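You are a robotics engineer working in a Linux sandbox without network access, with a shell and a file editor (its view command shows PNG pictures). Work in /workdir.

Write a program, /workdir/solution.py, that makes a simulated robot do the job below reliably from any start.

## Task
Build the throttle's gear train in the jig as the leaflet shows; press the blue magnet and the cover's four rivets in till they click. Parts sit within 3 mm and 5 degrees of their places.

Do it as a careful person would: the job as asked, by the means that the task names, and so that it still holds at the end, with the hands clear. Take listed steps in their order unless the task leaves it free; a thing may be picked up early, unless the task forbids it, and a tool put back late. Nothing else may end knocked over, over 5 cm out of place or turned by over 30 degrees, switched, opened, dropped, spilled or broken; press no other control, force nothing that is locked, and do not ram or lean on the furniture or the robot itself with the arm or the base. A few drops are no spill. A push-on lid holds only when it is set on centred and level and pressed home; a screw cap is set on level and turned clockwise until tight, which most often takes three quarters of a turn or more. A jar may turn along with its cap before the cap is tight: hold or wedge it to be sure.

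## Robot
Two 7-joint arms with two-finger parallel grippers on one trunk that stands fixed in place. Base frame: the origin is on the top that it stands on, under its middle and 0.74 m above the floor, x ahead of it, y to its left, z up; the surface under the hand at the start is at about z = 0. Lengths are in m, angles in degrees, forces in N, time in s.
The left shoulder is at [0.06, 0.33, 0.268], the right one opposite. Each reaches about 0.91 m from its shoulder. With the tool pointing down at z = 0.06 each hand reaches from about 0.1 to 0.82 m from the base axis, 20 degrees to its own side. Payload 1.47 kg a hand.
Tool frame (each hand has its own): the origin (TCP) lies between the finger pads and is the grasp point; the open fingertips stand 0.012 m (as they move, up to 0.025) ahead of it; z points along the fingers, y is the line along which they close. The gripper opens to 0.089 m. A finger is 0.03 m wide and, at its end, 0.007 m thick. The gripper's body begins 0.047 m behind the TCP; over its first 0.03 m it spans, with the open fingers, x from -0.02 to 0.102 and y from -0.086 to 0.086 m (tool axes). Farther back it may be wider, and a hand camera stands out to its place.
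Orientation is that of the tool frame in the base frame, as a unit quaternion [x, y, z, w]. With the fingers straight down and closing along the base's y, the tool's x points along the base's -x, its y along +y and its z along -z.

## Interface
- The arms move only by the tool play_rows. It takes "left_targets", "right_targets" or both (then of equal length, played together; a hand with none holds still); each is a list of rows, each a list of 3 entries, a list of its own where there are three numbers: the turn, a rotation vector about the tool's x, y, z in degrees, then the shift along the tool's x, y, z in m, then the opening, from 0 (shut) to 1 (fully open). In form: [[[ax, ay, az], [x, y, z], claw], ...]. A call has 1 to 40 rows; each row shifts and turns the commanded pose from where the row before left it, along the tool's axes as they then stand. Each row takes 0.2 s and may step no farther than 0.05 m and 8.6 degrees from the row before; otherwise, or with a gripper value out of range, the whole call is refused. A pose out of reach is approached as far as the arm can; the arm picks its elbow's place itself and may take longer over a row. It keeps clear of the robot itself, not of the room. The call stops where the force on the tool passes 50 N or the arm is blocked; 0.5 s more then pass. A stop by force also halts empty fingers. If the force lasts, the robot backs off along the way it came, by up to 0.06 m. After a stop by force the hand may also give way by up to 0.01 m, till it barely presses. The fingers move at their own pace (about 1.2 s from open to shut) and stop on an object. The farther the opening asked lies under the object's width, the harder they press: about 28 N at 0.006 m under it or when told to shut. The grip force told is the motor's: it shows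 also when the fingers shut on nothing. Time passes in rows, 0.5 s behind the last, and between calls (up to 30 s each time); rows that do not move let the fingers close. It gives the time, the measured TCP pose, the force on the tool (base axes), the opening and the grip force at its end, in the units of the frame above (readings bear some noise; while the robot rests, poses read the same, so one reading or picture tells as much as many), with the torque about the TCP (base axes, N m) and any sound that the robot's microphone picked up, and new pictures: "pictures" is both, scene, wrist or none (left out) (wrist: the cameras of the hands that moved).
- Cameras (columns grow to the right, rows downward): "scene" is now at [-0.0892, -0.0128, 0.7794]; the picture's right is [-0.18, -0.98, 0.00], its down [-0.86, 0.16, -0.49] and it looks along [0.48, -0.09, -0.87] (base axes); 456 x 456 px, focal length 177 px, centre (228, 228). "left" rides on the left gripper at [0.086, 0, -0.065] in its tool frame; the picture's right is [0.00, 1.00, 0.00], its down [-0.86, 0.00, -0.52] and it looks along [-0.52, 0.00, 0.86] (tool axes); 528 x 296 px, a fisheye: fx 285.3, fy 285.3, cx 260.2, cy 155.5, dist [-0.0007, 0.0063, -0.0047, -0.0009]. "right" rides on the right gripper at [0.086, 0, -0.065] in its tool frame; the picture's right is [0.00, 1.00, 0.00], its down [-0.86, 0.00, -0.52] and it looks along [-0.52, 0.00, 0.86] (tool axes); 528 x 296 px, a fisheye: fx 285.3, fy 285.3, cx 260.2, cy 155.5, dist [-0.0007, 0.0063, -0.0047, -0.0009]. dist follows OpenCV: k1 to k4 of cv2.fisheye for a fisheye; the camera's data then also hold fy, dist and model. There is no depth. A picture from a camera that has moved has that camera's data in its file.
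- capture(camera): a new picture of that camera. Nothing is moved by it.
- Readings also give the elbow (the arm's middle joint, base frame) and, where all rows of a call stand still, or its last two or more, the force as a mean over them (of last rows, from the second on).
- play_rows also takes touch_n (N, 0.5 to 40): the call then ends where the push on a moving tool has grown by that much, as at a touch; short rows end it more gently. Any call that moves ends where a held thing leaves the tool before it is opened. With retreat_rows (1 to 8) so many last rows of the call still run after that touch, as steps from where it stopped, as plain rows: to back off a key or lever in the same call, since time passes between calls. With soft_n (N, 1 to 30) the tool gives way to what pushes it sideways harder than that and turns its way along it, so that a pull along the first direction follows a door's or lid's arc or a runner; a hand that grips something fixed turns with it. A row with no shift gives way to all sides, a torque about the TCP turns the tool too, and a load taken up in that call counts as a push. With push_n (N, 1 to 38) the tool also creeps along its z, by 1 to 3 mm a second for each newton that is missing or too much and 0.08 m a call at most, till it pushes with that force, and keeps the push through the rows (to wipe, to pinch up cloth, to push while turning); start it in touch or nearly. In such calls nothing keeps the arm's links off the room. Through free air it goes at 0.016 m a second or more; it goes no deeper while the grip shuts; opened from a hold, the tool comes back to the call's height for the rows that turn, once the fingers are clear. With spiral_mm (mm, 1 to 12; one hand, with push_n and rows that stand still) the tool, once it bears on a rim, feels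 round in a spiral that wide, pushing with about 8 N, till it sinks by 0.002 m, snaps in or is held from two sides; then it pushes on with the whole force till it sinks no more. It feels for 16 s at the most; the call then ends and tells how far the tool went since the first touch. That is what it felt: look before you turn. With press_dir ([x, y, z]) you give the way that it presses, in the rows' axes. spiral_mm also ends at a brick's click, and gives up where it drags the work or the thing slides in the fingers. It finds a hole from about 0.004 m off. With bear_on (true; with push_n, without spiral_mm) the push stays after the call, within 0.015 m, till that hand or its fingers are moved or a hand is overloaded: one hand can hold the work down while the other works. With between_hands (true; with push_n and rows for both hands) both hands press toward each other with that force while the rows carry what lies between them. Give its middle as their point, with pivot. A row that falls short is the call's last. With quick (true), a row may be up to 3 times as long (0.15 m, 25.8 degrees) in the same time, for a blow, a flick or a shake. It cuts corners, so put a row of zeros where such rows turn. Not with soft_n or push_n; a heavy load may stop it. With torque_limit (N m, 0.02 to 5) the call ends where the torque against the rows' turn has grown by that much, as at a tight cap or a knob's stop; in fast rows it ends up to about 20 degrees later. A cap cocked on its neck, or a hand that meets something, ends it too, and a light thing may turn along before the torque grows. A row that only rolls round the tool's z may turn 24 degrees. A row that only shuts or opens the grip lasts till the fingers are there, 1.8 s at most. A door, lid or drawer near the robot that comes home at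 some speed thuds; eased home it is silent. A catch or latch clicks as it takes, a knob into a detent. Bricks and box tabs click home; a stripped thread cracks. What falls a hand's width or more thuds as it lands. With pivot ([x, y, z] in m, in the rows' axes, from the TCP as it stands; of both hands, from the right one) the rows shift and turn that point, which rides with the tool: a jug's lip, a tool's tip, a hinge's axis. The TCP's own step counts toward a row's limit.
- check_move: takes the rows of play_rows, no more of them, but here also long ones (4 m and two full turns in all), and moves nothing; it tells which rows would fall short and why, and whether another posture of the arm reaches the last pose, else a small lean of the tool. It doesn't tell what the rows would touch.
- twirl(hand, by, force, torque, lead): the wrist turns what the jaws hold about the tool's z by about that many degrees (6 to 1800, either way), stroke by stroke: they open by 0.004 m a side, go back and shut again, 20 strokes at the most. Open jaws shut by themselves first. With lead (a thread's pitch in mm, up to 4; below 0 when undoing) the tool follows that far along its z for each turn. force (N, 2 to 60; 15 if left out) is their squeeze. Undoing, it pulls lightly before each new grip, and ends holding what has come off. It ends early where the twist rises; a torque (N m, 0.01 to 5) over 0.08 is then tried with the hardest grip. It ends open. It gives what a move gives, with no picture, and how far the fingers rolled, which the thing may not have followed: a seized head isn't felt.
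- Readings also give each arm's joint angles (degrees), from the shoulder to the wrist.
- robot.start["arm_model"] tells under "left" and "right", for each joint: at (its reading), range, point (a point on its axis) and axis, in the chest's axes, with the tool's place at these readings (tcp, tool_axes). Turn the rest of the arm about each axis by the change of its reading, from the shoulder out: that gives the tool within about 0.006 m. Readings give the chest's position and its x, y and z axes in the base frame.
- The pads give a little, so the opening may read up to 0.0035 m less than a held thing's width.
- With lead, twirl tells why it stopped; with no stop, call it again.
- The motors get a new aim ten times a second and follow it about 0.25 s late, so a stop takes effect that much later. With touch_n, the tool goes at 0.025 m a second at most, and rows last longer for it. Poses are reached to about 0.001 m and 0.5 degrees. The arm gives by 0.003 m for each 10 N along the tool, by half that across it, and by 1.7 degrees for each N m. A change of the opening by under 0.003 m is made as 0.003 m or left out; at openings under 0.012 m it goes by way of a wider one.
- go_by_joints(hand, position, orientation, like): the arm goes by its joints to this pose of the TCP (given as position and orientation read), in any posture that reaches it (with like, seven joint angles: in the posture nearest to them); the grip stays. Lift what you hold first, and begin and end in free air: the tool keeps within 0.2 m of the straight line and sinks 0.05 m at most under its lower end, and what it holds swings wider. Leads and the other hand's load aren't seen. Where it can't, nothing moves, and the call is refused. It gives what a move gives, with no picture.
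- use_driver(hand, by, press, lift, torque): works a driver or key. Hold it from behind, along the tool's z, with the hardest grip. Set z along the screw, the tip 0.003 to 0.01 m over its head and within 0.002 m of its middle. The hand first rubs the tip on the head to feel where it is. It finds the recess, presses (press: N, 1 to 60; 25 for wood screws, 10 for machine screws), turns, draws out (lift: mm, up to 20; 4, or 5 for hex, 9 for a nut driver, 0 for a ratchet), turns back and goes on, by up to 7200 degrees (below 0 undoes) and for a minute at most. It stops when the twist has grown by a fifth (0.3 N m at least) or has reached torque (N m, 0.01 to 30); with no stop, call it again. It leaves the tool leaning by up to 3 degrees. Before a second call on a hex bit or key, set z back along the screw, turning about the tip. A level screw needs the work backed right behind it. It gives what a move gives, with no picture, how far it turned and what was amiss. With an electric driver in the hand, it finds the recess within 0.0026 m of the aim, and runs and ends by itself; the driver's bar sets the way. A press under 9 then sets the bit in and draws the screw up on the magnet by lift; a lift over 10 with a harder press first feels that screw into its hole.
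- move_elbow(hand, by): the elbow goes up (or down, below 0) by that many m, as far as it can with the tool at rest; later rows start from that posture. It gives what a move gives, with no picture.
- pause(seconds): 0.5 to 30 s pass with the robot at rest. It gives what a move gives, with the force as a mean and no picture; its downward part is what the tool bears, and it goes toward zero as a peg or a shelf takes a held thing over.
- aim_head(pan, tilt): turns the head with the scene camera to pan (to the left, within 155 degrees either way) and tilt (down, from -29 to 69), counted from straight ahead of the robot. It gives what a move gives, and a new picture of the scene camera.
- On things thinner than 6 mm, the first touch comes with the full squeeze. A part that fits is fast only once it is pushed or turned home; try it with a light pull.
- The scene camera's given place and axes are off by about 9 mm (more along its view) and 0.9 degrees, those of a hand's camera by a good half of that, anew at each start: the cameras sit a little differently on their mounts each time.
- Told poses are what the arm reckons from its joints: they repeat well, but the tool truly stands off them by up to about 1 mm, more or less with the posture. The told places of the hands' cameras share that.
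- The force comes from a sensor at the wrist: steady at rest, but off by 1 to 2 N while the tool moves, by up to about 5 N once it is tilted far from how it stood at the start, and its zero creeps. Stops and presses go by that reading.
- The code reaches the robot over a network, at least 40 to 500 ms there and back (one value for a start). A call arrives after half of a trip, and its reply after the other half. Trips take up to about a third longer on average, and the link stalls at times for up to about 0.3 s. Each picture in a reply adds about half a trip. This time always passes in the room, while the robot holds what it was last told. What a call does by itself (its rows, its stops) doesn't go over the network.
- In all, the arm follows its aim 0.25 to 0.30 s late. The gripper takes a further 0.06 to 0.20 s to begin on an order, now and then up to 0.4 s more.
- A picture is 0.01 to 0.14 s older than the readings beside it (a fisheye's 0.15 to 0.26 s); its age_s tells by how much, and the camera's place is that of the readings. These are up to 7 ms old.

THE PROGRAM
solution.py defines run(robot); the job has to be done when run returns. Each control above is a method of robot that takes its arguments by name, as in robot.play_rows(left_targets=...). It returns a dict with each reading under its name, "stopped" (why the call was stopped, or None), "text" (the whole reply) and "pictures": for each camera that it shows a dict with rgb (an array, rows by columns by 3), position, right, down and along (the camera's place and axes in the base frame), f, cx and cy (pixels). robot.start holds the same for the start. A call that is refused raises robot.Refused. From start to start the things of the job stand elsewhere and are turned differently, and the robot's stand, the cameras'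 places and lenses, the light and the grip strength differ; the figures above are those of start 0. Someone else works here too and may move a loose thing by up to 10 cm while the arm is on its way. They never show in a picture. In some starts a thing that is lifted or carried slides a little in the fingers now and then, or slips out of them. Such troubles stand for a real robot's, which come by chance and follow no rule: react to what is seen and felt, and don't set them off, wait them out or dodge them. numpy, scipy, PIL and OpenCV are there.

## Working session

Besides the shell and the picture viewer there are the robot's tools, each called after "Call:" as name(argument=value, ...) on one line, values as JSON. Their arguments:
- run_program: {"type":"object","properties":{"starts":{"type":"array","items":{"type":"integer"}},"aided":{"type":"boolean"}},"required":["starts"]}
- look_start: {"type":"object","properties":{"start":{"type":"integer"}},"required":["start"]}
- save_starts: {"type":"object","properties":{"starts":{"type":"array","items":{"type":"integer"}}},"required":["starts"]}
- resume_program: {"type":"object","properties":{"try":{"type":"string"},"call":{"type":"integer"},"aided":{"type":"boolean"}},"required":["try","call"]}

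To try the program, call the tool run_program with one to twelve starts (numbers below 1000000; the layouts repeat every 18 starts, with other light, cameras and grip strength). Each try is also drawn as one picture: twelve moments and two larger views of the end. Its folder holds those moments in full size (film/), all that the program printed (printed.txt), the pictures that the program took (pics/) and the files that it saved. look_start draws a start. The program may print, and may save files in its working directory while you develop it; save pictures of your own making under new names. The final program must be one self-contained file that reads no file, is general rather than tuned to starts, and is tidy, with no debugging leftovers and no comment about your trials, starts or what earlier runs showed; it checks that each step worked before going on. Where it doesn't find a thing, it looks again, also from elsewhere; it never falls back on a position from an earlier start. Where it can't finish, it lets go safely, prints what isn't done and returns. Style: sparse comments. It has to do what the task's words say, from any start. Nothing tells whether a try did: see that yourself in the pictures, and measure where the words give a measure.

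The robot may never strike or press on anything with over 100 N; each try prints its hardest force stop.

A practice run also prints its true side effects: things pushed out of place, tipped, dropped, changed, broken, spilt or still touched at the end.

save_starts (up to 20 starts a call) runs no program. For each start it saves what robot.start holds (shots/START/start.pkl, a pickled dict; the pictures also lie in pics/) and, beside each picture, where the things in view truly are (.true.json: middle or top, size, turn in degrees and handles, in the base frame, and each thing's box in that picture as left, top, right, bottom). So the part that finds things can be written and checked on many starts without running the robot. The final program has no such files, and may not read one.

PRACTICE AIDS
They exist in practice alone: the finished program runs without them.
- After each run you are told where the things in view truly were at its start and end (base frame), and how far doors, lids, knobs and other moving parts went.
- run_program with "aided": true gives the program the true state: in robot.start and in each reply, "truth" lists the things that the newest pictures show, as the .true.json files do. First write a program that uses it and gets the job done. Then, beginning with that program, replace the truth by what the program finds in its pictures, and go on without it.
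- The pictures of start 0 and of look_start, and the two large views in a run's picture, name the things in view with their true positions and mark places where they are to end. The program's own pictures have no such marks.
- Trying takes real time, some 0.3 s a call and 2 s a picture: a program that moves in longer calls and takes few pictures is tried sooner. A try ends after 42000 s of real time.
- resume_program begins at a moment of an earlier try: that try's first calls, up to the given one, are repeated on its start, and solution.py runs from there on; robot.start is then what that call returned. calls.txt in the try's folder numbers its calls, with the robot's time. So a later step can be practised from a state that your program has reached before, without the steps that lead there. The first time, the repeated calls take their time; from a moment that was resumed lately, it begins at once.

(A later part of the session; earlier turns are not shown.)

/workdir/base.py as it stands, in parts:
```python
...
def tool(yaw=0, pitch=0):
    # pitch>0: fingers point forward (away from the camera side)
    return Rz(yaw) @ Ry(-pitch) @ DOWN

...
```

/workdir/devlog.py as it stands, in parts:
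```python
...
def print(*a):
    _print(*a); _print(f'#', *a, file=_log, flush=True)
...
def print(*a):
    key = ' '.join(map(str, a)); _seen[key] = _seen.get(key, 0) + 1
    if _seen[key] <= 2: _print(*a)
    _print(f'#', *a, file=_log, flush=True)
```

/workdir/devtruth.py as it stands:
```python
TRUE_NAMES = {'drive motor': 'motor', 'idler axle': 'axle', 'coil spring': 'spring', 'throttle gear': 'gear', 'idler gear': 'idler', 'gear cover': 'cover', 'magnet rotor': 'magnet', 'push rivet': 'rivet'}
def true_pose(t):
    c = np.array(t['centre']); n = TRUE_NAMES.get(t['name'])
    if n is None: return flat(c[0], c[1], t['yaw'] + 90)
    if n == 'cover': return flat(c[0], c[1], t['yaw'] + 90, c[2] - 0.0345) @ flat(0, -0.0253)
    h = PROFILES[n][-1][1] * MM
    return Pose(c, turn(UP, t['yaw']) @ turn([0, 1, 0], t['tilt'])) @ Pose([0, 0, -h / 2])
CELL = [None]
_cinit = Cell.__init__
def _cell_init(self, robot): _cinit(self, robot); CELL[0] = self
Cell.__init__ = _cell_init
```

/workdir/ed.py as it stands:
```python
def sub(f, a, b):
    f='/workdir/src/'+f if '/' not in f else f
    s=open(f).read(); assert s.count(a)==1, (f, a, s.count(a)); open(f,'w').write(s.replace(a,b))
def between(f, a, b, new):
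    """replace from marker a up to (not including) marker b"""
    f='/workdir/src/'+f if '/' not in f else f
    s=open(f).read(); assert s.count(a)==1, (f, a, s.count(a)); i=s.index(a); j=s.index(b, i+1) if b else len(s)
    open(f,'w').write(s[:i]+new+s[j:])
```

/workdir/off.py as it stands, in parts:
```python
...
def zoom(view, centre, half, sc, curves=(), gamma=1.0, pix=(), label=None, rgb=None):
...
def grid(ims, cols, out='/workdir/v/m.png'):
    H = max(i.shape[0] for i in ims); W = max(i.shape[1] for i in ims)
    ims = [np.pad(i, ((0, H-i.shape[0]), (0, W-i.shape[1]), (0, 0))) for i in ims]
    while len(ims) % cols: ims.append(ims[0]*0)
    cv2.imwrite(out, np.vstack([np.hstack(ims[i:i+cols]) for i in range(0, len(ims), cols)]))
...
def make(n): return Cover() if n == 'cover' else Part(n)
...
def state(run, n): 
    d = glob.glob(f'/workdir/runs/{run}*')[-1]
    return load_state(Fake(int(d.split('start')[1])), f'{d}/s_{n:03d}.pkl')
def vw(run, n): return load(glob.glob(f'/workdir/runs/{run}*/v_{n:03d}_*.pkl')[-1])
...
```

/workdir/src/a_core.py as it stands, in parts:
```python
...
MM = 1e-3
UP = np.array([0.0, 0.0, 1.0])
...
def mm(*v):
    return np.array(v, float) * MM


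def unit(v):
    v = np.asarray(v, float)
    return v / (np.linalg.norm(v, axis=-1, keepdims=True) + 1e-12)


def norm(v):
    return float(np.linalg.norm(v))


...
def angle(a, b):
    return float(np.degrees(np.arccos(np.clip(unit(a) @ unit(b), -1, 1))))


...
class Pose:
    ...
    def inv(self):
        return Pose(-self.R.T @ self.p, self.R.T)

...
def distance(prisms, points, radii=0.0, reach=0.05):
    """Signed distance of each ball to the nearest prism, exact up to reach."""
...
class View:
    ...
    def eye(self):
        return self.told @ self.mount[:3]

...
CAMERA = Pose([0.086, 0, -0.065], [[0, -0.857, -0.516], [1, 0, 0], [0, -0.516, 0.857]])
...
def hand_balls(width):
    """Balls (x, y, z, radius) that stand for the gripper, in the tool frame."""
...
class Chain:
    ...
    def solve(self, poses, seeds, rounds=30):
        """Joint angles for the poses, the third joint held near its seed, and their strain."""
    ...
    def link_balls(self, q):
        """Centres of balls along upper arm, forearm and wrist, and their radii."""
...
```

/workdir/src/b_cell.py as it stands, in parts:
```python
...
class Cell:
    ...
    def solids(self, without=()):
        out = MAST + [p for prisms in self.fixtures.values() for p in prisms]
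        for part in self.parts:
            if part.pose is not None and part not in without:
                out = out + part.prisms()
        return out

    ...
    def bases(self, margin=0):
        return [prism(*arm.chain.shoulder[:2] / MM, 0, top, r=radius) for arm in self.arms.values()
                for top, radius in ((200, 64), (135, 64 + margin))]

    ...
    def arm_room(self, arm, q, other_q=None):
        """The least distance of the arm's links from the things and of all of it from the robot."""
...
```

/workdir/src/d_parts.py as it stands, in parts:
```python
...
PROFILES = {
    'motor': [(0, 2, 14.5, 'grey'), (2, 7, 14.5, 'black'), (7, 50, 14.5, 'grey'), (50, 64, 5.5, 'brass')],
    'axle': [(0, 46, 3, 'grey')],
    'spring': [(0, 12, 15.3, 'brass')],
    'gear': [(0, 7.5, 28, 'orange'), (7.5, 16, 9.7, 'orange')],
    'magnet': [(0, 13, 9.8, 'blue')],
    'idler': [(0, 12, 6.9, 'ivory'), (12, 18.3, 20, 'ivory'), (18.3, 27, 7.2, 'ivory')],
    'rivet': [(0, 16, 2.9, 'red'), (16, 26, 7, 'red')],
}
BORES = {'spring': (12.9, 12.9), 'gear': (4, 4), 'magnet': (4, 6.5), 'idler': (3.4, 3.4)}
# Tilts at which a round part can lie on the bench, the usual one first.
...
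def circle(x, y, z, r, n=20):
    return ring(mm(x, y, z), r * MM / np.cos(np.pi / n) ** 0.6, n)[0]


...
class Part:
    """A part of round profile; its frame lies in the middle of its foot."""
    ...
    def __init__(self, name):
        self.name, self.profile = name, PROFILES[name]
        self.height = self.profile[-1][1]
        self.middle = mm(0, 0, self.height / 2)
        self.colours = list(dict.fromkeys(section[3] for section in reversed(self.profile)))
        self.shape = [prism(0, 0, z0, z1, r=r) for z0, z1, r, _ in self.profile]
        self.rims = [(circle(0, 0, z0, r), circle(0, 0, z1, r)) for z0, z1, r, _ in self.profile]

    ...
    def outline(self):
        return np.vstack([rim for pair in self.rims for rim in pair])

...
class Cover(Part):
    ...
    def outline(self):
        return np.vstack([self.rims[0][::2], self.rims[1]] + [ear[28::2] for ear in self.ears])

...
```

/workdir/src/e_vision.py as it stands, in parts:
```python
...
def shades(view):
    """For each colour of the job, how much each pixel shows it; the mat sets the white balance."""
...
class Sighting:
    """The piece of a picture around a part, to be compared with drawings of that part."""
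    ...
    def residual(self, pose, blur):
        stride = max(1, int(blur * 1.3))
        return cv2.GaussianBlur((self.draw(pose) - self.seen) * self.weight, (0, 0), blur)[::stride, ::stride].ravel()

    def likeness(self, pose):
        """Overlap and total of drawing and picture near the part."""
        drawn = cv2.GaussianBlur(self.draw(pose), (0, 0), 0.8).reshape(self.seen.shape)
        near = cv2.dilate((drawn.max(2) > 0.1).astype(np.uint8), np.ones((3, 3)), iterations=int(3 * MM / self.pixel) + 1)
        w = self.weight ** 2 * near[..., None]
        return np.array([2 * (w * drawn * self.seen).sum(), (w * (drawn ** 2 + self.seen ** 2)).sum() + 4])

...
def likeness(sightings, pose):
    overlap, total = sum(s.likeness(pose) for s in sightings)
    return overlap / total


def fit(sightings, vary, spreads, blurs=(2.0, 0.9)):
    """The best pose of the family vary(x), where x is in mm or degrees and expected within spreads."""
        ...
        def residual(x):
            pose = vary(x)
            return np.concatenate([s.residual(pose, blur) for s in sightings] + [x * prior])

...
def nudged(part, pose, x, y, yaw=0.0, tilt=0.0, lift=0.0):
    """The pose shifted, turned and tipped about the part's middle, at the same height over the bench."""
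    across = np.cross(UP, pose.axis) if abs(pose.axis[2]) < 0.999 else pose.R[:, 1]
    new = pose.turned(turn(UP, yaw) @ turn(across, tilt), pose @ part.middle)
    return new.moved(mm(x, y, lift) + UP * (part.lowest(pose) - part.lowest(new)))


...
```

View /workdir/v/m.png

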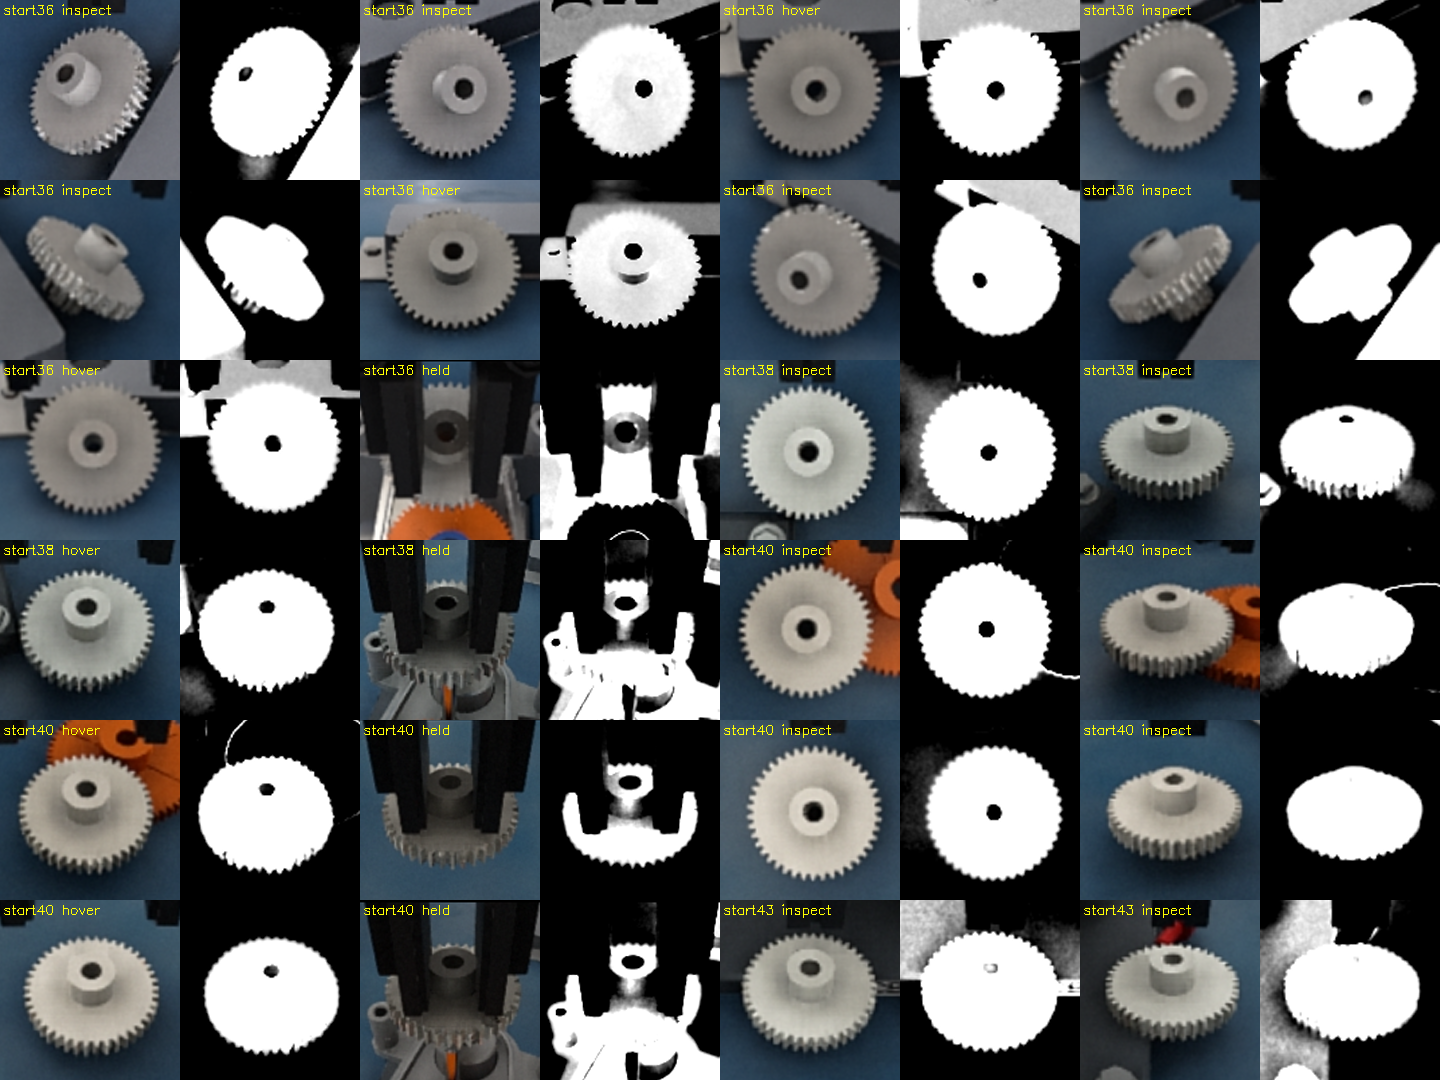

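```bash
cd /workdir && cat > t32.py <<'EOF'
# fit idler profile params at true poses
from off import *
from scipy.optimize import minimize
name='idler'
data=[]
for d in sorted(x for p in ['022','023','024','03'] for x in glob.glob(f'runs/{p}*')):
    run=d.split('/')[1]; last=[]; n=0
    for l in open(d+'/log.txt'):
        w=l.split()
        if w[0].isdigit(): n=int(w[0]); last=last[-1:]+[n] if 'taken' in l else last
        elif w[:2]==['#','STATE']: st=int(w[2])
        elif w[0]=='#' and len(w)>2 and name in w[2:4] and w[1] in ('inspect','hover'):
            for k in (last if w[1]=='inspect' else last[-1:]):
                v=vw(run,k); T=[t for t in v.truth or [] if TRUE_NAMES.get(t['name'])==name]
                if not T or T[0]['tilt']>3: continue
                cell=state(run,st); part=[p for p in cell.parts if p.name==name][0]
                data.append((run,w[1],v,np.array(T[0]['centre']),cell.solids([part]),T[0]))
print(len(data), data[0][5])
def mk(x):
    PROFILES['idler']=[(0,x[0],x[1],'ivory'),(x[0],x[2],x[3],'ivory'),(x[2],x[4],x[5],'ivory')]; BORES['idler']=(x[6],x[6])
    return Part('idler')
x0=np.array([12,6.9,18.3,20,27,7.2,3.4]); p=mk(x0)
S=[(Sighting(v,p,Pose(c-mm(0,0,c[2]*1e3)),so),c) for _,_,v,c,so,_ in data]
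print([round(c[2]*1e3,1) for _,c in S])
def res(x,sh):
    p=mk(x); out=[]
    for (s,c),d in zip(S,sh):
        s.part=p; out.append(s.residual(Pose(c*[1,1,0]+d),0.9))
    return np.concatenate(out)
sh=[np.zeros(3)]*len(S); x=x0.copy()
for it in range(5):
    r=res(x,sh); J=np.stack([(res(x+d,sh)-res(x-d,sh))/0.8 for d in 0.4*np.eye(7)],1)
    x=x+np.linalg.solve(J.T@J+np.eye(7),-J.T@r); print(r@r,x)
p=mk(x)
for (s,c),d in zip(S,data):
    s.part=p; P=Pose(c*[1,1,0]); f=fit([s],lambda x:nudged(p,P,*x),[10,10]); a=unit((c-s.view.eye)*[1,1,0]); e=(f.p-P.p)/MM
    print(d[0],d[1],round(angle(s.view.eye-c,UP)),f'{likeness([s],f):.2f} away {e@a:.1f} side {np.cross(a,e)[2]:.1f}', np.round(e[:2],1))
EOF
python3 t32.py
```

```text
51 {'name': 'idler gear', 'centre': [0.274, 0.064, 0.014], 'size': [0.041, 0.041, 0.027], 'yaw': -43.0, 'tilt': 0, 'foot_top_z': [0.0, 0.027]}
[np.float64(14.0), np.float64(14.0), np.float64(14.0), np.float64(14.0), np.float64(14.0), np.float64(14.0), np.float64(14.0), np.float64(14.0), np.float64(14.0), np.float64(14.0), np.float64(14.0), np.float64(14.0), np.float64(14.0), np.float64(14.0), np.float64(14.0), np.float64(14.0), np.float64(14.0), np.float64(14.0), np.float64(14.0), np.float64(14.0), np.float64(14.0), np.float64(14.0), np.float64(14.0), np.float64(14.0), np.float64(14.0), np.float64(14.0), np.float64(14.0), np.float64(14.0), np.float64(14.0), np.float64(14.0), np.float64(14.0), np.float64(14.0), np.float64(14.0), np.float64(14.0), np.float64(14.0), np.float64(14.0), np.float64(14.0), np.float64(14.0), np.float64(14.0), np.float64(14.0), np.float64(14.0), np.float64(14.0), np.float64(14.0), np.float64(14.0), np.float64(14.0), np.float64(14.0), np.float64(14.0), np.float64(14.0), np.float64(14.0), np.float64(14.0), np.float64(14.0)]
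16693.266 [11.25  7.72 17.86 20.98 26.95  7.08  2.64]
7920.9395 [11.64  8.33 17.38 21.61 26.86  6.93  2.19]
5668.0186 [12.02  8.58 17.1  21.88 26.76  6.81  1.98]
5309.4966 [12.19  8.39 16.98 21.97 26.67  6.72  1.9 ]
5278.378 [12.22  8.41 16.95 22.   26.61  6.64  1.86]
022_start1 inspect 1 0.99 away -0.9 side -0.7 [ 0.7 -0.9]
022_start1 inspect 40 0.99 away 0.7 side 1.3 [ 0.8 -1.3]
022_start1 hover 31 0.99 away -0.2 side 1.1 [ 0.7 -0.9]
022_start1 inspect 2 0.99 away 0.4 side 0.6 [ 0.8 -0. ]
022_start1 inspect 42 0.99 away -0.5 side 0.4 [ 0.2 -0.6]
022_start1 hover 34 0.99 away 1.3 side -1.2 [-0.6  1.6]
022_start4 inspect 3 0.99 away -0.5 side 0.0 [0.5 0.1]
022_start4 inspect 39 0.99 away 0.9 side -0.7 [ 1.1 -0.1]
022_start4 hover 31 0.99 away 0.4 side -0.7 [ 0.8 -0.1]
023_start14 inspect 1 0.99 away -0.3 side -0.2 [-0.2 -0.3]
023_start14 inspect 52 0.99 away 0.3 side -0.1 [0.3 0.2]
023_start14 hover 31 0.99 away -0.0 side -0.3 [ 0.1 -0.3]
023_start16 inspect 2 0.99 away -0.3 side -0.3 [-0.1  0.4]
023_start16 inspect 41 0.99 away 0.1 side 0.3 [-0.1  0.3]
023_start16 hover 54 0.97 away 0.1 side 0.2 [0.1 0.2]
023_start7 inspect 21 0.99 away 0.3 side -0.1 [-0.3 -0.2]
023_start7 inspect 42 0.98 away -0.3 side -1.1 [-0.8 -0.8]
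023_start7 hover 34 0.99 away -0.2 side -0.5 [-0.2 -0.4]
023_start7 inspect 2 0.99 away 0.4 side -0.9 [-0.9 -0.4]
023_start7 inspect 42 0.99 away -0.2 side -0.8 [-0.3 -0.8]
023_start7 hover 33 0.99 away 0.1 side -1.2 [-0.4 -1.1]
023_start9 inspect 3 0.98 away 0.6 side -1.0 [ 1.1 -0.2]
023_start9 inspect 43 0.98 away -0.8 side -0.2 [0.8 0.2]
023_start9 hover 35 0.99 away -1.1 side -0.7 [1.3 0.1]
024_start14 inspect 1 0.99 away -0.7 side -0.5 [-0.2 -0.9]
024_start14 inspect 52 0.99 away 0.2 side -0.2 [0.3 0.1]
024_start14 hover 31 0.99 away 0.3 side -0.4 [ 0.4 -0.2]
024_start16 inspect 2 0.99 away -1.0 side -0.4 [0.6 0.9]
024_start16 inspect 53 0.98 away 1.5 side 0.1 [-0.1  1.5]
024_start16 hover 7 0.99 away 0.2 side 0.1 [0.2 0.2]
024_start7 inspect 21 1.00 away 0.2 side 0.3 [ 0.1 -0.3]
024_start7 inspect 42 0.99 away -0.2 side -0.8 [-0.6 -0.5]
024_start7 hover 33 0.99 away -0.2 side -0.5 [-0.3 -0.4]
030_start38 inspect 1 0.98 away -0.8 side 1.1 [-1.1 -0.8]
030_start38 inspect 53 0.98 away 0.2 side 1.1 [-1.1 -0.3]
030_start38 hover 32 0.99 away 0.9 side 1.3 [-1.3 -1. ]
030_start40 inspect 2 0.99 away -0.4 side 1.2 [ 1.1 -0.6]
030_start40 inspect 55 0.97 away 1.1 side 2.0 [ 1.1 -2. ]
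030_start40 hover 34 0.99 away -0.4 side 1.5 [ 0.8 -1.3]
030_start40 inspect 3 0.99 away -1.3 side -0.6 [ 0.5 -1.4]
030_start40 inspect 55 0.98 away -0.7 side -1.3 [ 0.8 -1.2]
030_start40 hover 35 0.99 away -1.4 side -0.3 [ 0.9 -1.1]
030_start43 inspect 34 0.99 away -0.2 side 0.3 [-0.2  0.3]
030_start43 inspect 51 0.98 away 0.3 side -1.0 [-1.  -0.3]
030_start43 hover 30 0.99 away 0.1 side -0.2 [-0.1  0.2]
030_start43 inspect 34 0.99 away -0.4 side 0.1 [-0.4  0.1]
030_start43 inspect 51 0.98 away -0.1 side -0.9 [-0.9 -0.4]
030_start43 hover 32 0.99 away -1.2 side 0.9 [-1.   1.1]
030_start47 inspect 3 1.00 away -0.5 side 0.9 [1.  0.1]
030_start47 inspect 55 0.98 away 0.5 side -0.9 [-0.5  0.9]
030_start47 hover 53 0.97 away 0.5 side -0.8 [-0.1  0.9]
```

```bash
cd /workdir && python3 - <<'EOF'
from ed import *
sub('src/d_parts.py',"BORES = {'spring': (12.9, 12.9), 'gear': (4, 4), 'magnet': (4, 6.5), 'idler': (3.4, 3.4)}",
"BORES = {'spring': (12.9, 12.9), 'gear': (4, 4), 'magnet': (4, 6.5), 'idler': (2.2, 2.2)}\n# How far the teeth show beyond each section's body.\nTEETH = {'idler': (1.5, 1.7, -0.3)}")
sub('src/d_parts.py',"        self.rims = [(circle(0, 0, z0, r), circle(0, 0, z1, r)) for z0, z1, r, _ in self.profile]",
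"        self.rims = [(circle(0, 0, z0, r + teeth), circle(0, 0, z1, r + teeth))\n                     for (z0, z1, r, _), teeth in zip(self.profile, TEETH.get(name, (0,) * 4))]")
sub('src/d_parts.py',"(12, 18.3, 20, 'ivory'), (18.3, 27, 7.2, 'ivory')","(12, 18, 20, 'ivory'), (18, 27, 7.2, 'ivory')")
EOF
time python3 t29.py idler
```

```text
022_start1 I 0.99 1.2 0/0 | ho 0.95 -1.1 | he 0.88 -0.8 | he 0.96 -0.2 | he 0.93 0.4 | I 0.98 0.8 0/0 | ho 0.97 0.6 | he 0.96 -0.7 | he 0.95 -0.4 | he 0.88 -0.8
022_start4 I 0.99 0.7 0/0 | ho 0.98 -0.5 | he 0.97 0.2 | he 0.97 0.4 | he 0.98 0.2
023_start14 I 0.98 0.4 0/0 | ho 0.99 -0.8 | he 0.98 -0.8 | he 0.98 -0.5 | he 0.86 0.3
023_start16 I 0.99 0.5 0/0 | ho 0.96 -0.5 | he 0.91 0.7 | he 0.87 0.2 | he 0.89 -5.8 | I 0.98 1.8 147/145 | I 0.98 1.6 147/145
023_start7 I 0.97 0.6 0/0 | ho 0.98 -0.7 | he 0.96 -0.3 | he 0.90 -2.0 | he 0.97 -0.4 | I 0.98 1.0 0/0 | ho 0.97 -0.6 | he 0.97 -1.3 | he 0.96 0.4 | he 0.97 -0.5
023_start9 I 0.98 1.2 0/0 | ho 0.98 -2.0 | he 0.90 -1.1 | he 0.90 -0.9 | he 0.93 -1.4
024_start0 I 0.98 0.9 42/42 | ho 0.93 0.9 | I 0.96 1.7 42/42 | ho 0.93 3.6 | gr 0.61 18.4 | he 0.95 1.4
024_start14 I 0.98 0.8 0/0 | ho 0.99 -0.5 | gr 0.98 -0.2 | he 0.82 -0.6
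024_start16 I 0.98 1.0 0/0 | ho 0.99 -0.1 | gr 0.96 0.0 | he 0.87 -0.1
024_start7 I 0.98 0.3 0/0 | ho 0.98 -0.8 | gr 0.97 -0.4 | he 0.85 0.2
030_start36 I 0.98 0.4 42/42 | ho 0.97 1.2 | I 0.98 2.2 42/42 | ho 0.96 4.6 | I 0.98 2.3 42/42 | ho 0.98 2.1 | gr 0.83 4.0 | he 0.82 0.9
030_start38 I 0.98 1.2 0/0 | ho 0.97 0.2 | gr 0.90 0.4 | he 0.86 -1.1
030_start40 I 0.97 1.5 0/0 | ho 0.96 -0.6 | gr 0.96 -0.5 | he 0.96 -1.4 | I 0.98 1.6 0/0 | ho 0.99 -2.2 | gr 0.95 -1.7 | he 0.89 -1.9
030_start43 I 0.98 0.7 0/0 | ho 0.99 -0.9 | I 0.98 0.9 0/0 | ho 0.98 -1.6 | gr 0.97 -0.9 | he 0.87 0.1
030_start47 I 0.98 1.0 0/0 | ho 0.96 -0.9 | gr 0.89 4.2 | he 0.80 4.7
real	0m12.046s
user	0m20.621s
sys	0m0.092s
```

```bash
cd /workdir && grep -n "idler" runs/030_start47/log.txt | head -20; grep -n "idler" runs/030_start43/log.txt | head -20; cat > t33.py <<'EOF'
from off import *
ims=[]
for a in sys.argv[2:]:
    run,k=a.split(':'); v=vw(run,int(k)); name=sys.argv[1]
    T=[t for t in v.truth or [] if TRUE_NAMES.get(t['name'])==name]; t=min(T,key=lambda t:norm(np.array(t['centre'])-v.tool.p)); c=np.array(t['centre']); half=0.04/norm(c-v.eye)*285
    p=make(name); P=true_pose(t)
    ims.append(zoom(v,c,half,200/half,[P@p.outline()],label=a))
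    ims.append(zoom(v,c,half,200/half,[P@p.outline()],rgb=(np.dstack([shades(v)[p.colours[0]]]*3)*255).astype(np.uint8)))
grid(ims,4)
EOF
```

```text
292:# STATE 214 idler
299:# inspect idler 0.96 err [ 0.7  0.4 -0.5] tilt 0/0 yaw 4/-102.0
304:# hover idler 0.96 1.0 [ 0.23 -0.31  0.  ] err [ 1.   0.1 -0.5] tilt 0/0 yaw 3/-102.0 True
309:# gripped v_227_see_gripped idler 0.38 0.82 [-26.1   0.   15. ] TRUE [-0.1  0.2 -0.5] tilt 0/0
315:# held v_231_insert idler 0.55 0.55 [-5.5  0.  -9.5] 0.41 TRUE [-0.4  0.1 -0.1] tilt 0/0
320:# down idler [-0.7 -0.6 -0.4]
326:# seated idler 0.97 0.33 [([0.7, 35.5, 100.0], 0, -59.0)]
331:# press touch idler [ 0.2 -0.2 -0.8]
279:# STATE 210 idler
285:# inspect idler 0.96 err [-1.8  0.4 -0.5] tilt 0/0 yaw -2/-167.0
290:# hover idler 0.96 0.1 [ 0.68 -0.84  0.  ] err [-1.1 -0.5 -0.5] tilt 0/0 yaw -2/-167.0 True
293:# idler: the fingers met something
295:# STATE 221 idler
301:# inspect idler 0.97 err [-2.   0.1 -0.5] tilt 0/0 yaw 3/-167.0
311:# hover idler 0.98 0.54 [-0.47  0.98  0.  ] err [-2.4  1.1 -0.5] tilt 0/0 yaw 3/-167.0 True
316:# gripped v_238_see_gripped idler 0.54 0.26 [-4.4  0.  -0. ] TRUE [-2.4  0.5 -0.5] tilt 0/0
322:# held v_242_insert idler 0.18 0.19 [-0.   0.  -0.4] 0.74 TRUE [-1.9  0.5 -0.6] tilt 0/0
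326:# down idler [ 0.8 -0.3 31.6]
328:# spiral idler [ 0.5 -4.  -0.8]
334:# seated idler 0.94 0.2 [([0.4, 34.9, 100.0], 0, -81.0)]
339:# press touch idler [-0.  -0.3 -0.5]
```

```bash
cd /workdir && python3 t33.py idler 030_start47:227 030_start47:231 030_start43:218 030_start43:238; sed -n 279,312p runs/030_start43/log.txt | cut -c1-230
```

```text
# STATE 210 idler
211 t431.2 c43 r466 r swing_to<follow<travel<look_at   p [179.3, 11.1, 149.1] F [0.4, -0.3, 0.4] w 0.0 g 22.7 J[  29  -21   43  147   13   48 -118] 
212 t432.6 c43 r467 r swing_to<follow<travel<look_at   p [179.6, 10.6, 93.9] F [0.4, -0.1, 0.3] w 0.0 g 22.7 J[  26  -11   47  151    7   36 -113] 
213 t432.6 c43 r468 r look<look<look_at<inspect   p [179.6, 10.6, 93.9] F [0.4, -0.1, 0.3] w 0.0 g None  taken
214 t436.5 c44 r470 r swing_to<follow<travel<look_at   p [187.0, 41.0, 88.5] F [0.4, -0.4, 0.0] w 0.0 g 22.2 J[ 32  18  44 124 -18  66  -2] 
215 t436.5 c44 r471 r look<look<look_at<inspect   p [187.0, 41.0, 88.5] F [0.4, -0.4, 0.0] w 0.0 g None  taken
# inspect idler 0.96 err [-1.8  0.4 -0.5] tilt 0/0 yaw -2/-167.0
# plan right (14, 0) 2.9 [ 0.   0.  44.4] 26 [0. 0. 1.]
216 t439.8 c45 r474 r grip<take<fetch<fit_part 1  p [187.0, 40.9, 88.4] F [0.5, -0.4, 0.1] w 25.8 g 0.1  
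217 t442.2 c45 r476 r swing_to<follow<travel<take   p [186.8, 10.2, 89.5] F [0.3, -0.2, 0.3] w 25.8 g 0.1 J[ 29  -8  41 150   9  37  64] 
218 t442.2 c45 r476 r look<look<take<fetch   p [186.8, 10.2, 89.5] F [0.3, -0.2, 0.3] w 25.8 g None  taken
# hover idler 0.96 0.1 [ 0.68 -0.84  0.  ] err [-1.1 -0.5 -0.5] tilt 0/0 yaw -2/-167.0 True
219 t443.9 c45 r477 r line<settle<take<fetch 1  p [186.9, 10.4, 80.0] F [0.7, -0.4, 0.0] w 25.8 g 0.1  
220 t446.4 c45 r479 r line<take<fetch<fit_part 9 {'touch_n': 6} p [185.7, 10.8, 52.9] F [0.3, -0.1, 0.2] w 25.8 g 0.0  stopped in row 9 (right hand): the force on the tool passed its limit at 50 N (the readings are from after the 
# idler: the fingers met something
221 t448.4 c45 r481 r line<recover<fit_part<run 5  p [185.9, 10.5, 98.1] F [0.4, -0.4, -0.1] w 25.8 g 0.0  
# STATE 221 idler
222 t451.2 c45 r483 r swing_to<follow<travel<look_at   p [187.0, 41.7, 88.4] F [0.3, -0.1, -0.3] w 25.8 g 0.1 J[ 33  17  43 124 -18  66  -3] 
223 t454.5 c45 r485 r swing_to<follow<travel<look_at   p [179.1, 10.8, 93.7] F [0.2, -0.3, 0.2] w 25.8 g 0.0 J[  28  -11   45  151    7   36 -113] 
224 t454.5 c45 r486 r look<look<look_at<inspect   p [179.1, 10.8, 93.7] F [0.2, -0.3, 0.2] w 25.8 g None  taken
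225 t458.0 c45 r488 r swing_to<follow<travel<look_at   p [171.2, 36.6, 88.5] F [0.4, -0.4, 0.3] w 25.8 g 0.2 J[ 36  12  45 130 -24  61 -23] 
226 t458.0 c45 r489 r look<look<look_at<inspect   p [171.2, 36.6, 88.5] F [0.4, -0.4, 0.3] w 25.8 g None  taken
# inspect idler 0.97 err [-2.   0.1 -0.5] tilt 0/0 yaw 3/-167.0
# plan left (14, 0) 3.0 [ 0.   0.  44.4] 26 [0. 0. 1.]
227 t461.4 c46 r491 l grip<take<fetch<fit_part 1  p [194.9, 563.6, 348.1] F [0.3, 0.2, 0.0] w 24.3 g 0.1  
228 t463.1 c47 r492 r swing_to<follow<park<travel   p [171.2, 38.1, 143.9] F [0.3, -0.2, 0.4] w 25.8 g 0.0 J[ 34   3  47 128 -16  67 -30] 
229 t465.9 c47 r494 r swing_to<follow<park<travel   p [401.7, -307.8, 253.5] F [0.3, -0.5, 0.3] w 25.8 g 0.0 J[-12 -18  23 130  -8  78 -15] 
230 t468.6 c47 r495 r swing_to<follow<park<travel   p [196.3, -563.2, 348.1] F [0.4, -0.2, 0.2] w 25.8 g 0.0 J[-58 -40  -1 132  -1  89   1] 
231 t471.2 c47 r498 l swing_to<follow<travel<take   p [359.8, 219.2, 263.3] F [0.4, 0.3, -0.3] w 24.3 g 0.1 J[-15 -39  18 146  32  72 -49] 
232 t473.3 c47 r499 l swing_to<follow<travel<take   p [133.5, -12.8, 167.1] F [0.9, 0.3, 0.0] w 24.3 g 0.2 J[  26  -38   39  160   67   55 -101] 
233 t475.4 c47 r501 l swing_to<follow<travel<take   p [186.6, 9.9, 89.4] F [0.1, -0.2, 0.3] w 24.3 g 0.1 J[  27  -13   43  153   14   38 -134] 
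234 t475.4 c47 r502 l look<look<take<fetch   p [186.6, 9.9, 89.4] F [0.1, -0.2, 0.3] w 24.3 g None  taken
# hover idler 0.98 0.54 [-0.47  0.98  0.  ] err [-2.4  1.1 -0.5] tilt 0/0 yaw 3/-167.0 True
235 t477.1 c47 r503 l line<settle<take<fetch 1  p [185.6, 10.8, 79.7] F [0.2, 0.0, 0.3] w 24.3 g 0.0  
```

View /workdir/v/m.png

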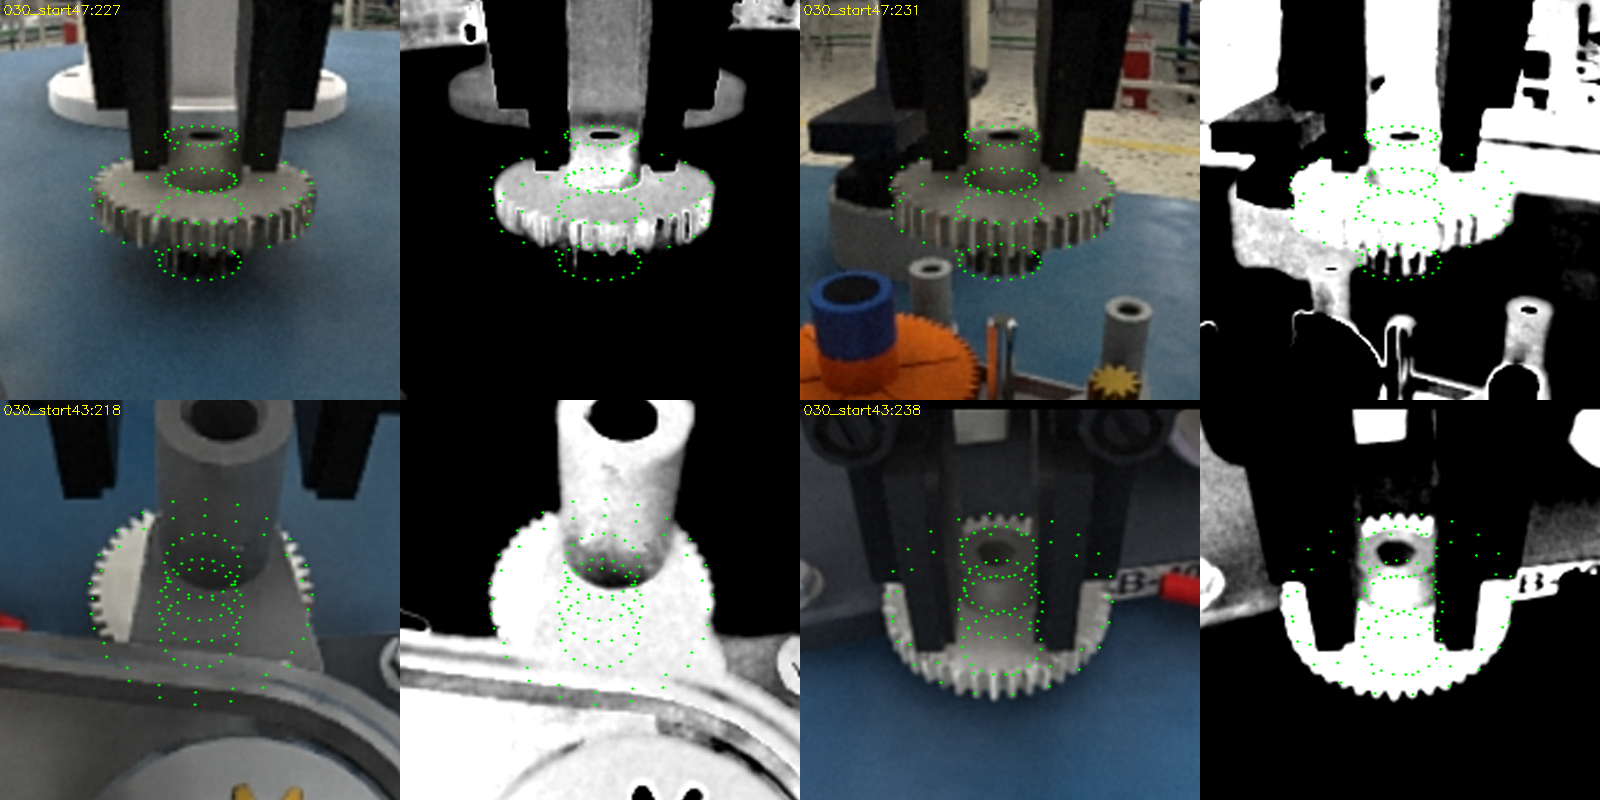

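```bash
cd /workdir && grep "^220 " runs/030_start43/log.txt; sed -n 1,12p runs/030_start43/printed.txt; ls runs/030_start43 | head -20; cat > t34.py <<'EOF'
from off import *
cell=state('030_start43',210); v=vw('030_start43',218)
part=cell.part('idler')
for z in (60,56,52.9,50,47,44.4):
    tool=Pose([0.1857,0.0108,z*MM],v.tool.R)
    b=hand_balls(0.0258); P=tool@b[:,:3]; d=distance(cell.solids([part]),P,b[:,3])
    ks=np.argsort(d)[:3]
    print(z,[(np.round(d[k]/MM,1),np.round(b[k]/MM),np.round(cell.jig.inv()@P[k]/MM)) for k in ks])
print(np.round(v.tool.R,2), cell.jig.inv()@tool.p/MM, cell.jig.inv()@(tool@CAMERA.p)/MM)
arm=cell.arms['right']; q=np.array([29,-8,41,150,9,37,64.]); q,c=arm.chain.solve([tool],[q]); print(q,c,cell.arm_room(arm,q))
L,r=arm.chain.link_balls(q); print(np.round(distance(cell.solids(),L,r)/MM), np.round(distance(cell.bases(),L,r)/MM))
EOF
python3 t34.py
```

```text
220 t446.4 c45 r479 r line<take<fetch<fit_part 9 {'touch_n': 6} p [185.7, 10.8, 52.9] F [0.3, -0.1, 0.2] w 25.8 g 0.0  stopped in row 9 (right hand): the force on the tool passed its limit at 50 N (the readings are from after the stop); the commanded pose is now the measured one
idler: the fingers met something
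rivet: the rivet is not between the fingers
calls.txt
film
film.png
log.txt
pics
printed.txt
s_045.pkl
s_078.pkl
s_108.pkl
s_137.pkl
s_171.pkl
s_210.pkl
s_221.pkl
s_256.pkl
s_290.pkl
s_324.pkl
s_337.pkl
s_358.pkl
s_391.pkl
s_404.pkl
60 [(np.float64(9.5), array([ 17.,   0., -51.,   4.]), array([-57.,  63., 111.])), (np.float64(10.5), array([ 13.,   0., -55.,   9.]), array([-61.,  63., 115.])), (np.float64(10.6), array([ 17.,   8., -51.,   4.]), array([-57.,  55., 111.]))]
56 [(np.float64(6.2), array([ 17.,   0., -51.,   4.]), array([-57.,  63., 107.])), (np.float64(7.4), array([ 13.,   0., -55.,   9.]), array([-61.,  63., 111.])), (np.float64(7.6), array([ 17.,   8., -51.,   4.]), array([-57.,  55., 107.]))]
52.9 [(np.float64(4.2), array([ 17.,   0., -51.,   4.]), array([-57.,  63., 104.])), (np.float64(5.3), array([ 13.,   0., -55.,   9.]), array([-61.,  63., 108.])), (np.float64(5.9), array([ 17.,   8., -51.,   4.]), array([-57.,  55., 104.]))]
50 [(np.float64(3.0), array([ 17.,   0., -51.,   4.]), array([-57.,  63., 101.])), (np.float64(3.7), array([ 13.,   0., -55.,   9.]), array([-61.,  63., 105.])), (np.float64(4.9), array([ 17.,   8., -51.,   4.]), array([-57.,  55., 101.]))]
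47 [(np.float64(2.6), array([ 13.,   0., -55.,   9.]), array([-61.,  63., 102.])), (np.float64(2.7), array([ 17.,   0., -51.,   4.]), array([-57.,  63.,  98.])), (np.float64(3.9), array([ 84.,  -5., -72.,  10.]), array([ 10.,  65., 119.]))]
44.4 [(np.float64(1.5), array([ 84.,  -5., -72.,  10.]), array([ 10.,  65., 116.])), (np.float64(2.2), array([ 13.,   0., -55.,   9.]), array([-61.,  63.,  99.])), (np.float64(2.5), array([ 84.,   5., -72.,  10.]), array([ 10.,  55., 116.]))]
[[ 1.   -0.04 -0.  ]
 [-0.04 -1.    0.  ]
 [-0.   -0.   -1.  ]] [-73.93  63.71  44.4 ] [ 12.14  60.31 109.22]
[[ 28.29   2.04  41.   151.12  -2.53  27.18  73.58]] [0.34] [0.05]
[[50. 50. 50. 50. 50. 50. 50. 50. 50. 50. 50. 50. 50. 50. 50. 50. 50. 50.]] [[50. 50. 50. 50. 50. 50. 50. 50. 50. 50. 50. 50. 50. 50. 50. 50. 50. 50.]]
```

```bash
cd /workdir && cat t22.py; nproc; (time python3 t22.py 0 1 2 3 4 5 6 7 8 > /tmp/before_a.txt 2>&1 &  python3 t22.py 9 10 11 12 13 14 15 16 17 > /tmp/before_b.txt 2>&1; wait); cat /tmp/before_a.txt /tmp/before_b.txt | cut -c1-250
```

```text
# offline plan check on all layouts, from the first saved state of a run
from off import *
import time,re
for n in map(int,sys.argv[1:]):
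    cell=layout(n)
    out=[]
    for name in ORDER:
        part=cell.part(name); t0=time.time()
        if part.pose is None: out.append(f'{name}:MISSING'); part.fitted=True; part.seat=None; continue
        if part.profile and not part.racked: part.pose=levelled(part.pose)
        S,rise=seats(cell,part,cell.jig)
        plan=plan_move(cell,part,[(part.pose,0)],S,rise,most=5.9)
        s=f'{name[:3]}:'+(f'{plan.pick.arm.hand[0]}{plan.grip.name[1]}={plan.cost:.1f}' if plan else 'NONE')
        if lying_over(cell,part): s+='(under)'
        if plan:
            k=put_stations(cell,part,plan.grip.tool,plan.grip.width,S,rise,[plan.pick.arm])[0].index; seat=S[k][0]
        else: seat=S[0][0]
        if not plan or plan.cost>8.5:
            p2=plan_relay(cell,part); s+=f'<{len(p2[1]) if p2 else 0},{time.time()-t0:.0f}s>'; p2=p2 and p2[0]
            if not p2: s+=str(np.round(cell.jig.inv()@(part.pose@part.middle)/MM))
            s+='/relay '+(f'{p2.pick.arm.hand[0]}{p2.grip.name}={p2.cost:.1f}' if p2 else 'NONE')
        spots,entry,release,home=SEATS[name]
        part.seat=min(spots,key=lambda sp:norm(mm(*sp)-(cell.jig.inv()@seat.p)[:2])); part.pose=seat.moved(mm(0,0,home-release)); part.fitted=True
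        out.append(s)
    print(n,' '.join(out),flush=True)
2
0 mot:r0=2.1 axl:l0=0.6 spr:l0=3.2 gea:r0=2.8 mag:l0=1.3 idl:l0=2.0 cov:r0=0.6 riv:l6=12.1<48,15s>/relay r(14, 6)=7.1 riv:r6=12.2<48,13s>/relay r(14, 6)=6.6 riv:r4=5.8 riv:l3=6.5
1 mot:r0=2.6 axl:l0=0.9 spr:NONE(under)<0,16s>[-37. 171.   6.]/relay NONE gea:r0=1.4 mag:l0=3.5 idl:r0=1.4 cov:r0=0.9 riv:NONE<48,10s>/relay r(14, 7)=7.9 riv:l6=14.6<48,10s>/relay l(14, 6)=7.7 riv:NONE<48,10s>/relay r(14, 7)=7.2 riv:r2=6.0
2 mot:l0=2.3 axl:l0=0.6 spr:r0=3.7 gea:l0=0.9 mag:r0=1.0 idl:l0=0.9 cov:r0=0.8 riv:l3=7.2 riv:l4=15.7<48,18s>/relay r(26, 6)=13.2 riv:l3=7.1 riv:l3=10.0<48,15s>/relay l(14, 3)=11.7
3 mot:l0=1.9 axl:l0=0.5 spr:l2=5.0 gea:l0=0.8 mag:l0=1.4 idl:l0=1.3 cov:l0=1.3 riv:l6=11.8<48,13s>/relay l(14, 6)=6.7 riv:l6=14.0<48,13s>/relay r(14, 6)=7.4 riv:r3=5.5 riv:r4=8.4
4 mot:l0=1.9 axl:l0=0.4 spr:l0=3.5 gea:l0=2.1(under) mag:l0=0.9 idl:l0=0.7 cov:l0=1.1 riv:l4=6.2 riv:l4=6.6 riv:NONE<48,15s>/relay r(6, 10)=15.8 riv:NONE<48,16s>/relay r(28, 7)=14.1
5 mot:l0=1.9 axl:l0=0.6 spr:l2=5.6 gea:r0=1.3 mag:r0=0.7 idl:l0=1.4 cov:r0=0.5 riv:l4=8.4 riv:r2=5.8 riv:l3=6.5 riv:r4=6.9
6 mot:l0=2.1 axl:l0=0.5 spr:l0=3.3 gea:r0=3.0 mag:l3=5.9 idl:r0=1.5 cov:r0=0.7 riv:l4=7.3 riv:r3=5.3 riv:l3=6.0 riv:l2=5.6
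7 mot:l0=2.3 axl:r0=1.7 spr:r0=3.8 gea:l3=5.7 mag:r0=1.7 idl:r1=3.6 cov:r0=0.9 riv:r4=6.3 riv:NONE<48,14s>/relay r(14, 7)=8.6 riv:NONE<0,39s>[-73.  15.   7.]/relay NONE riv:r3=5.8
8 mot:r0=3.0 axl:l1=1.9 spr:l0=3.2 gea:l2=4.7 mag:l0=1.1 idl:r0=3.2 cov:l0=1.8 riv:l6=11.5<48,15s>/relay l(14, 6)=7.0 riv:r4=7.5 riv:r4=9.3<48,17s>/relay r(14, 6)=6.0 riv:r2=8.1
9 mot:l0=2.0 axl:l0=0.6 spr:r1=3.8 gea:r0=0.9 mag:r0=0.8 idl:r0=1.4 cov:r0=0.9 riv:l4=6.7 riv:l4=6.4 riv:r6=12.8<48,15s>/relay r(14, 6)=7.2 riv:l3=5.8
10 mot:l0=2.2 axl:r0=1.8 spr:r0=2.9 gea:l3=5.0 mag:r0=1.2 idl:r0=3.5 cov:r0=0.5 riv:l4=6.6 riv:NONE<48,12s>/relay r(14, 8)=8.5 riv:l4=6.9 riv:NONE<48,16s>/relay r(14, 6)=5.8
11 mot:l0=1.8 axl:l0=0.7 spr:l0=3.1 gea:r4=8.6<48,3s>/relay r(19, 4)=9.2 mag:l0=0.9 idl:l2=3.8 cov:r2=4.8 riv:NONE<48,18s>/relay r(6, 6)=13.4 riv:r4=6.1 riv:r3=6.2 riv:NONE<48,19s>/relay r(14, 4)=6.1
12 mot:r0=2.4 axl:r0=1.7 spr:r0=3.3 gea:r2=4.3 mag:l2=4.5 idl:l2=3.9 cov:r0=1.0 riv:NONE<48,14s>/relay r(14, 7)=8.6 riv:NONE<48,13s>/relay l(14, 6)=9.5 riv:r3=5.9 riv:NONE<48,14s>/relay l(28, 7)=17.2
13 mot:l0=1.9 axl:l0=0.5 spr:l1=3.6 gea:NONE(under)<48,4s>/relay l(56, 1)=11.0 mag:l0=1.4 idl:l0=1.0 cov:l0=0.8 riv:NONE<48,13s>/relay r(6, 6)=14.8 riv:r2=5.2 riv:l6=12.5<48,11s>/relay l(14, 6)=6.8 riv:NONE<48,13s>/relay r(14, 8)=8.4
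14 mot:r0=2.1 axl:l0=0.9 spr:l0=3.3 gea:l0=1.3 mag:r1=2.6 idl:r0=1.7 cov:r0=0.4 riv:NONE<48,11s>/relay l(28, 6)=16.2 riv:l3=5.1 riv:r4=9.0<48,10s>/relay r(14, 7)=6.5 riv:r2=5.8
15 mot:r0=3.1 axl:l0=0.4 spr:l0=3.7 gea:l0=0.7 mag:l0=1.0 idl:l0=0.7 cov:l0=0.8 riv:NONE<48,11s>/relay l(14, 8)=7.9 riv:r3=5.5 riv:NONE<48,11s>/relay r(14, 8)=9.4 riv:l6=12.9<48,11s>/relay l(14, 6)=6.5
16 mot:NONE<48,6s>/relay l(29, 2)=2.8 axl:l0=0.5 spr:l0=3.0 gea:l0=1.0 mag:l1=3.0 idl:r4=12.3<48,4s>/relay l(40, 3)=11.3 cov:l0=0.8 riv:l4=7.7 riv:l3=6.0 riv:r4=7.3 riv:l4=8.1
17 mot:NONE<48,6s>/relay l(29, 2)=3.4 axl:l0=0.7 spr:l1=4.6 gea:l2=4.0 mag:l0=3.4 idl:l0=0.8 cov:l0=1.0 riv:l4=6.3 riv:NONE<48,13s>/relay l(14, 7)=8.9 riv:NONE<48,13s>/relay l(14, 6)=7.0 riv:NONE<48,11s>/relay r(14, 8)=11.6
real	6m7.616s
user	6m2.646s
sys	0m1.276s
```

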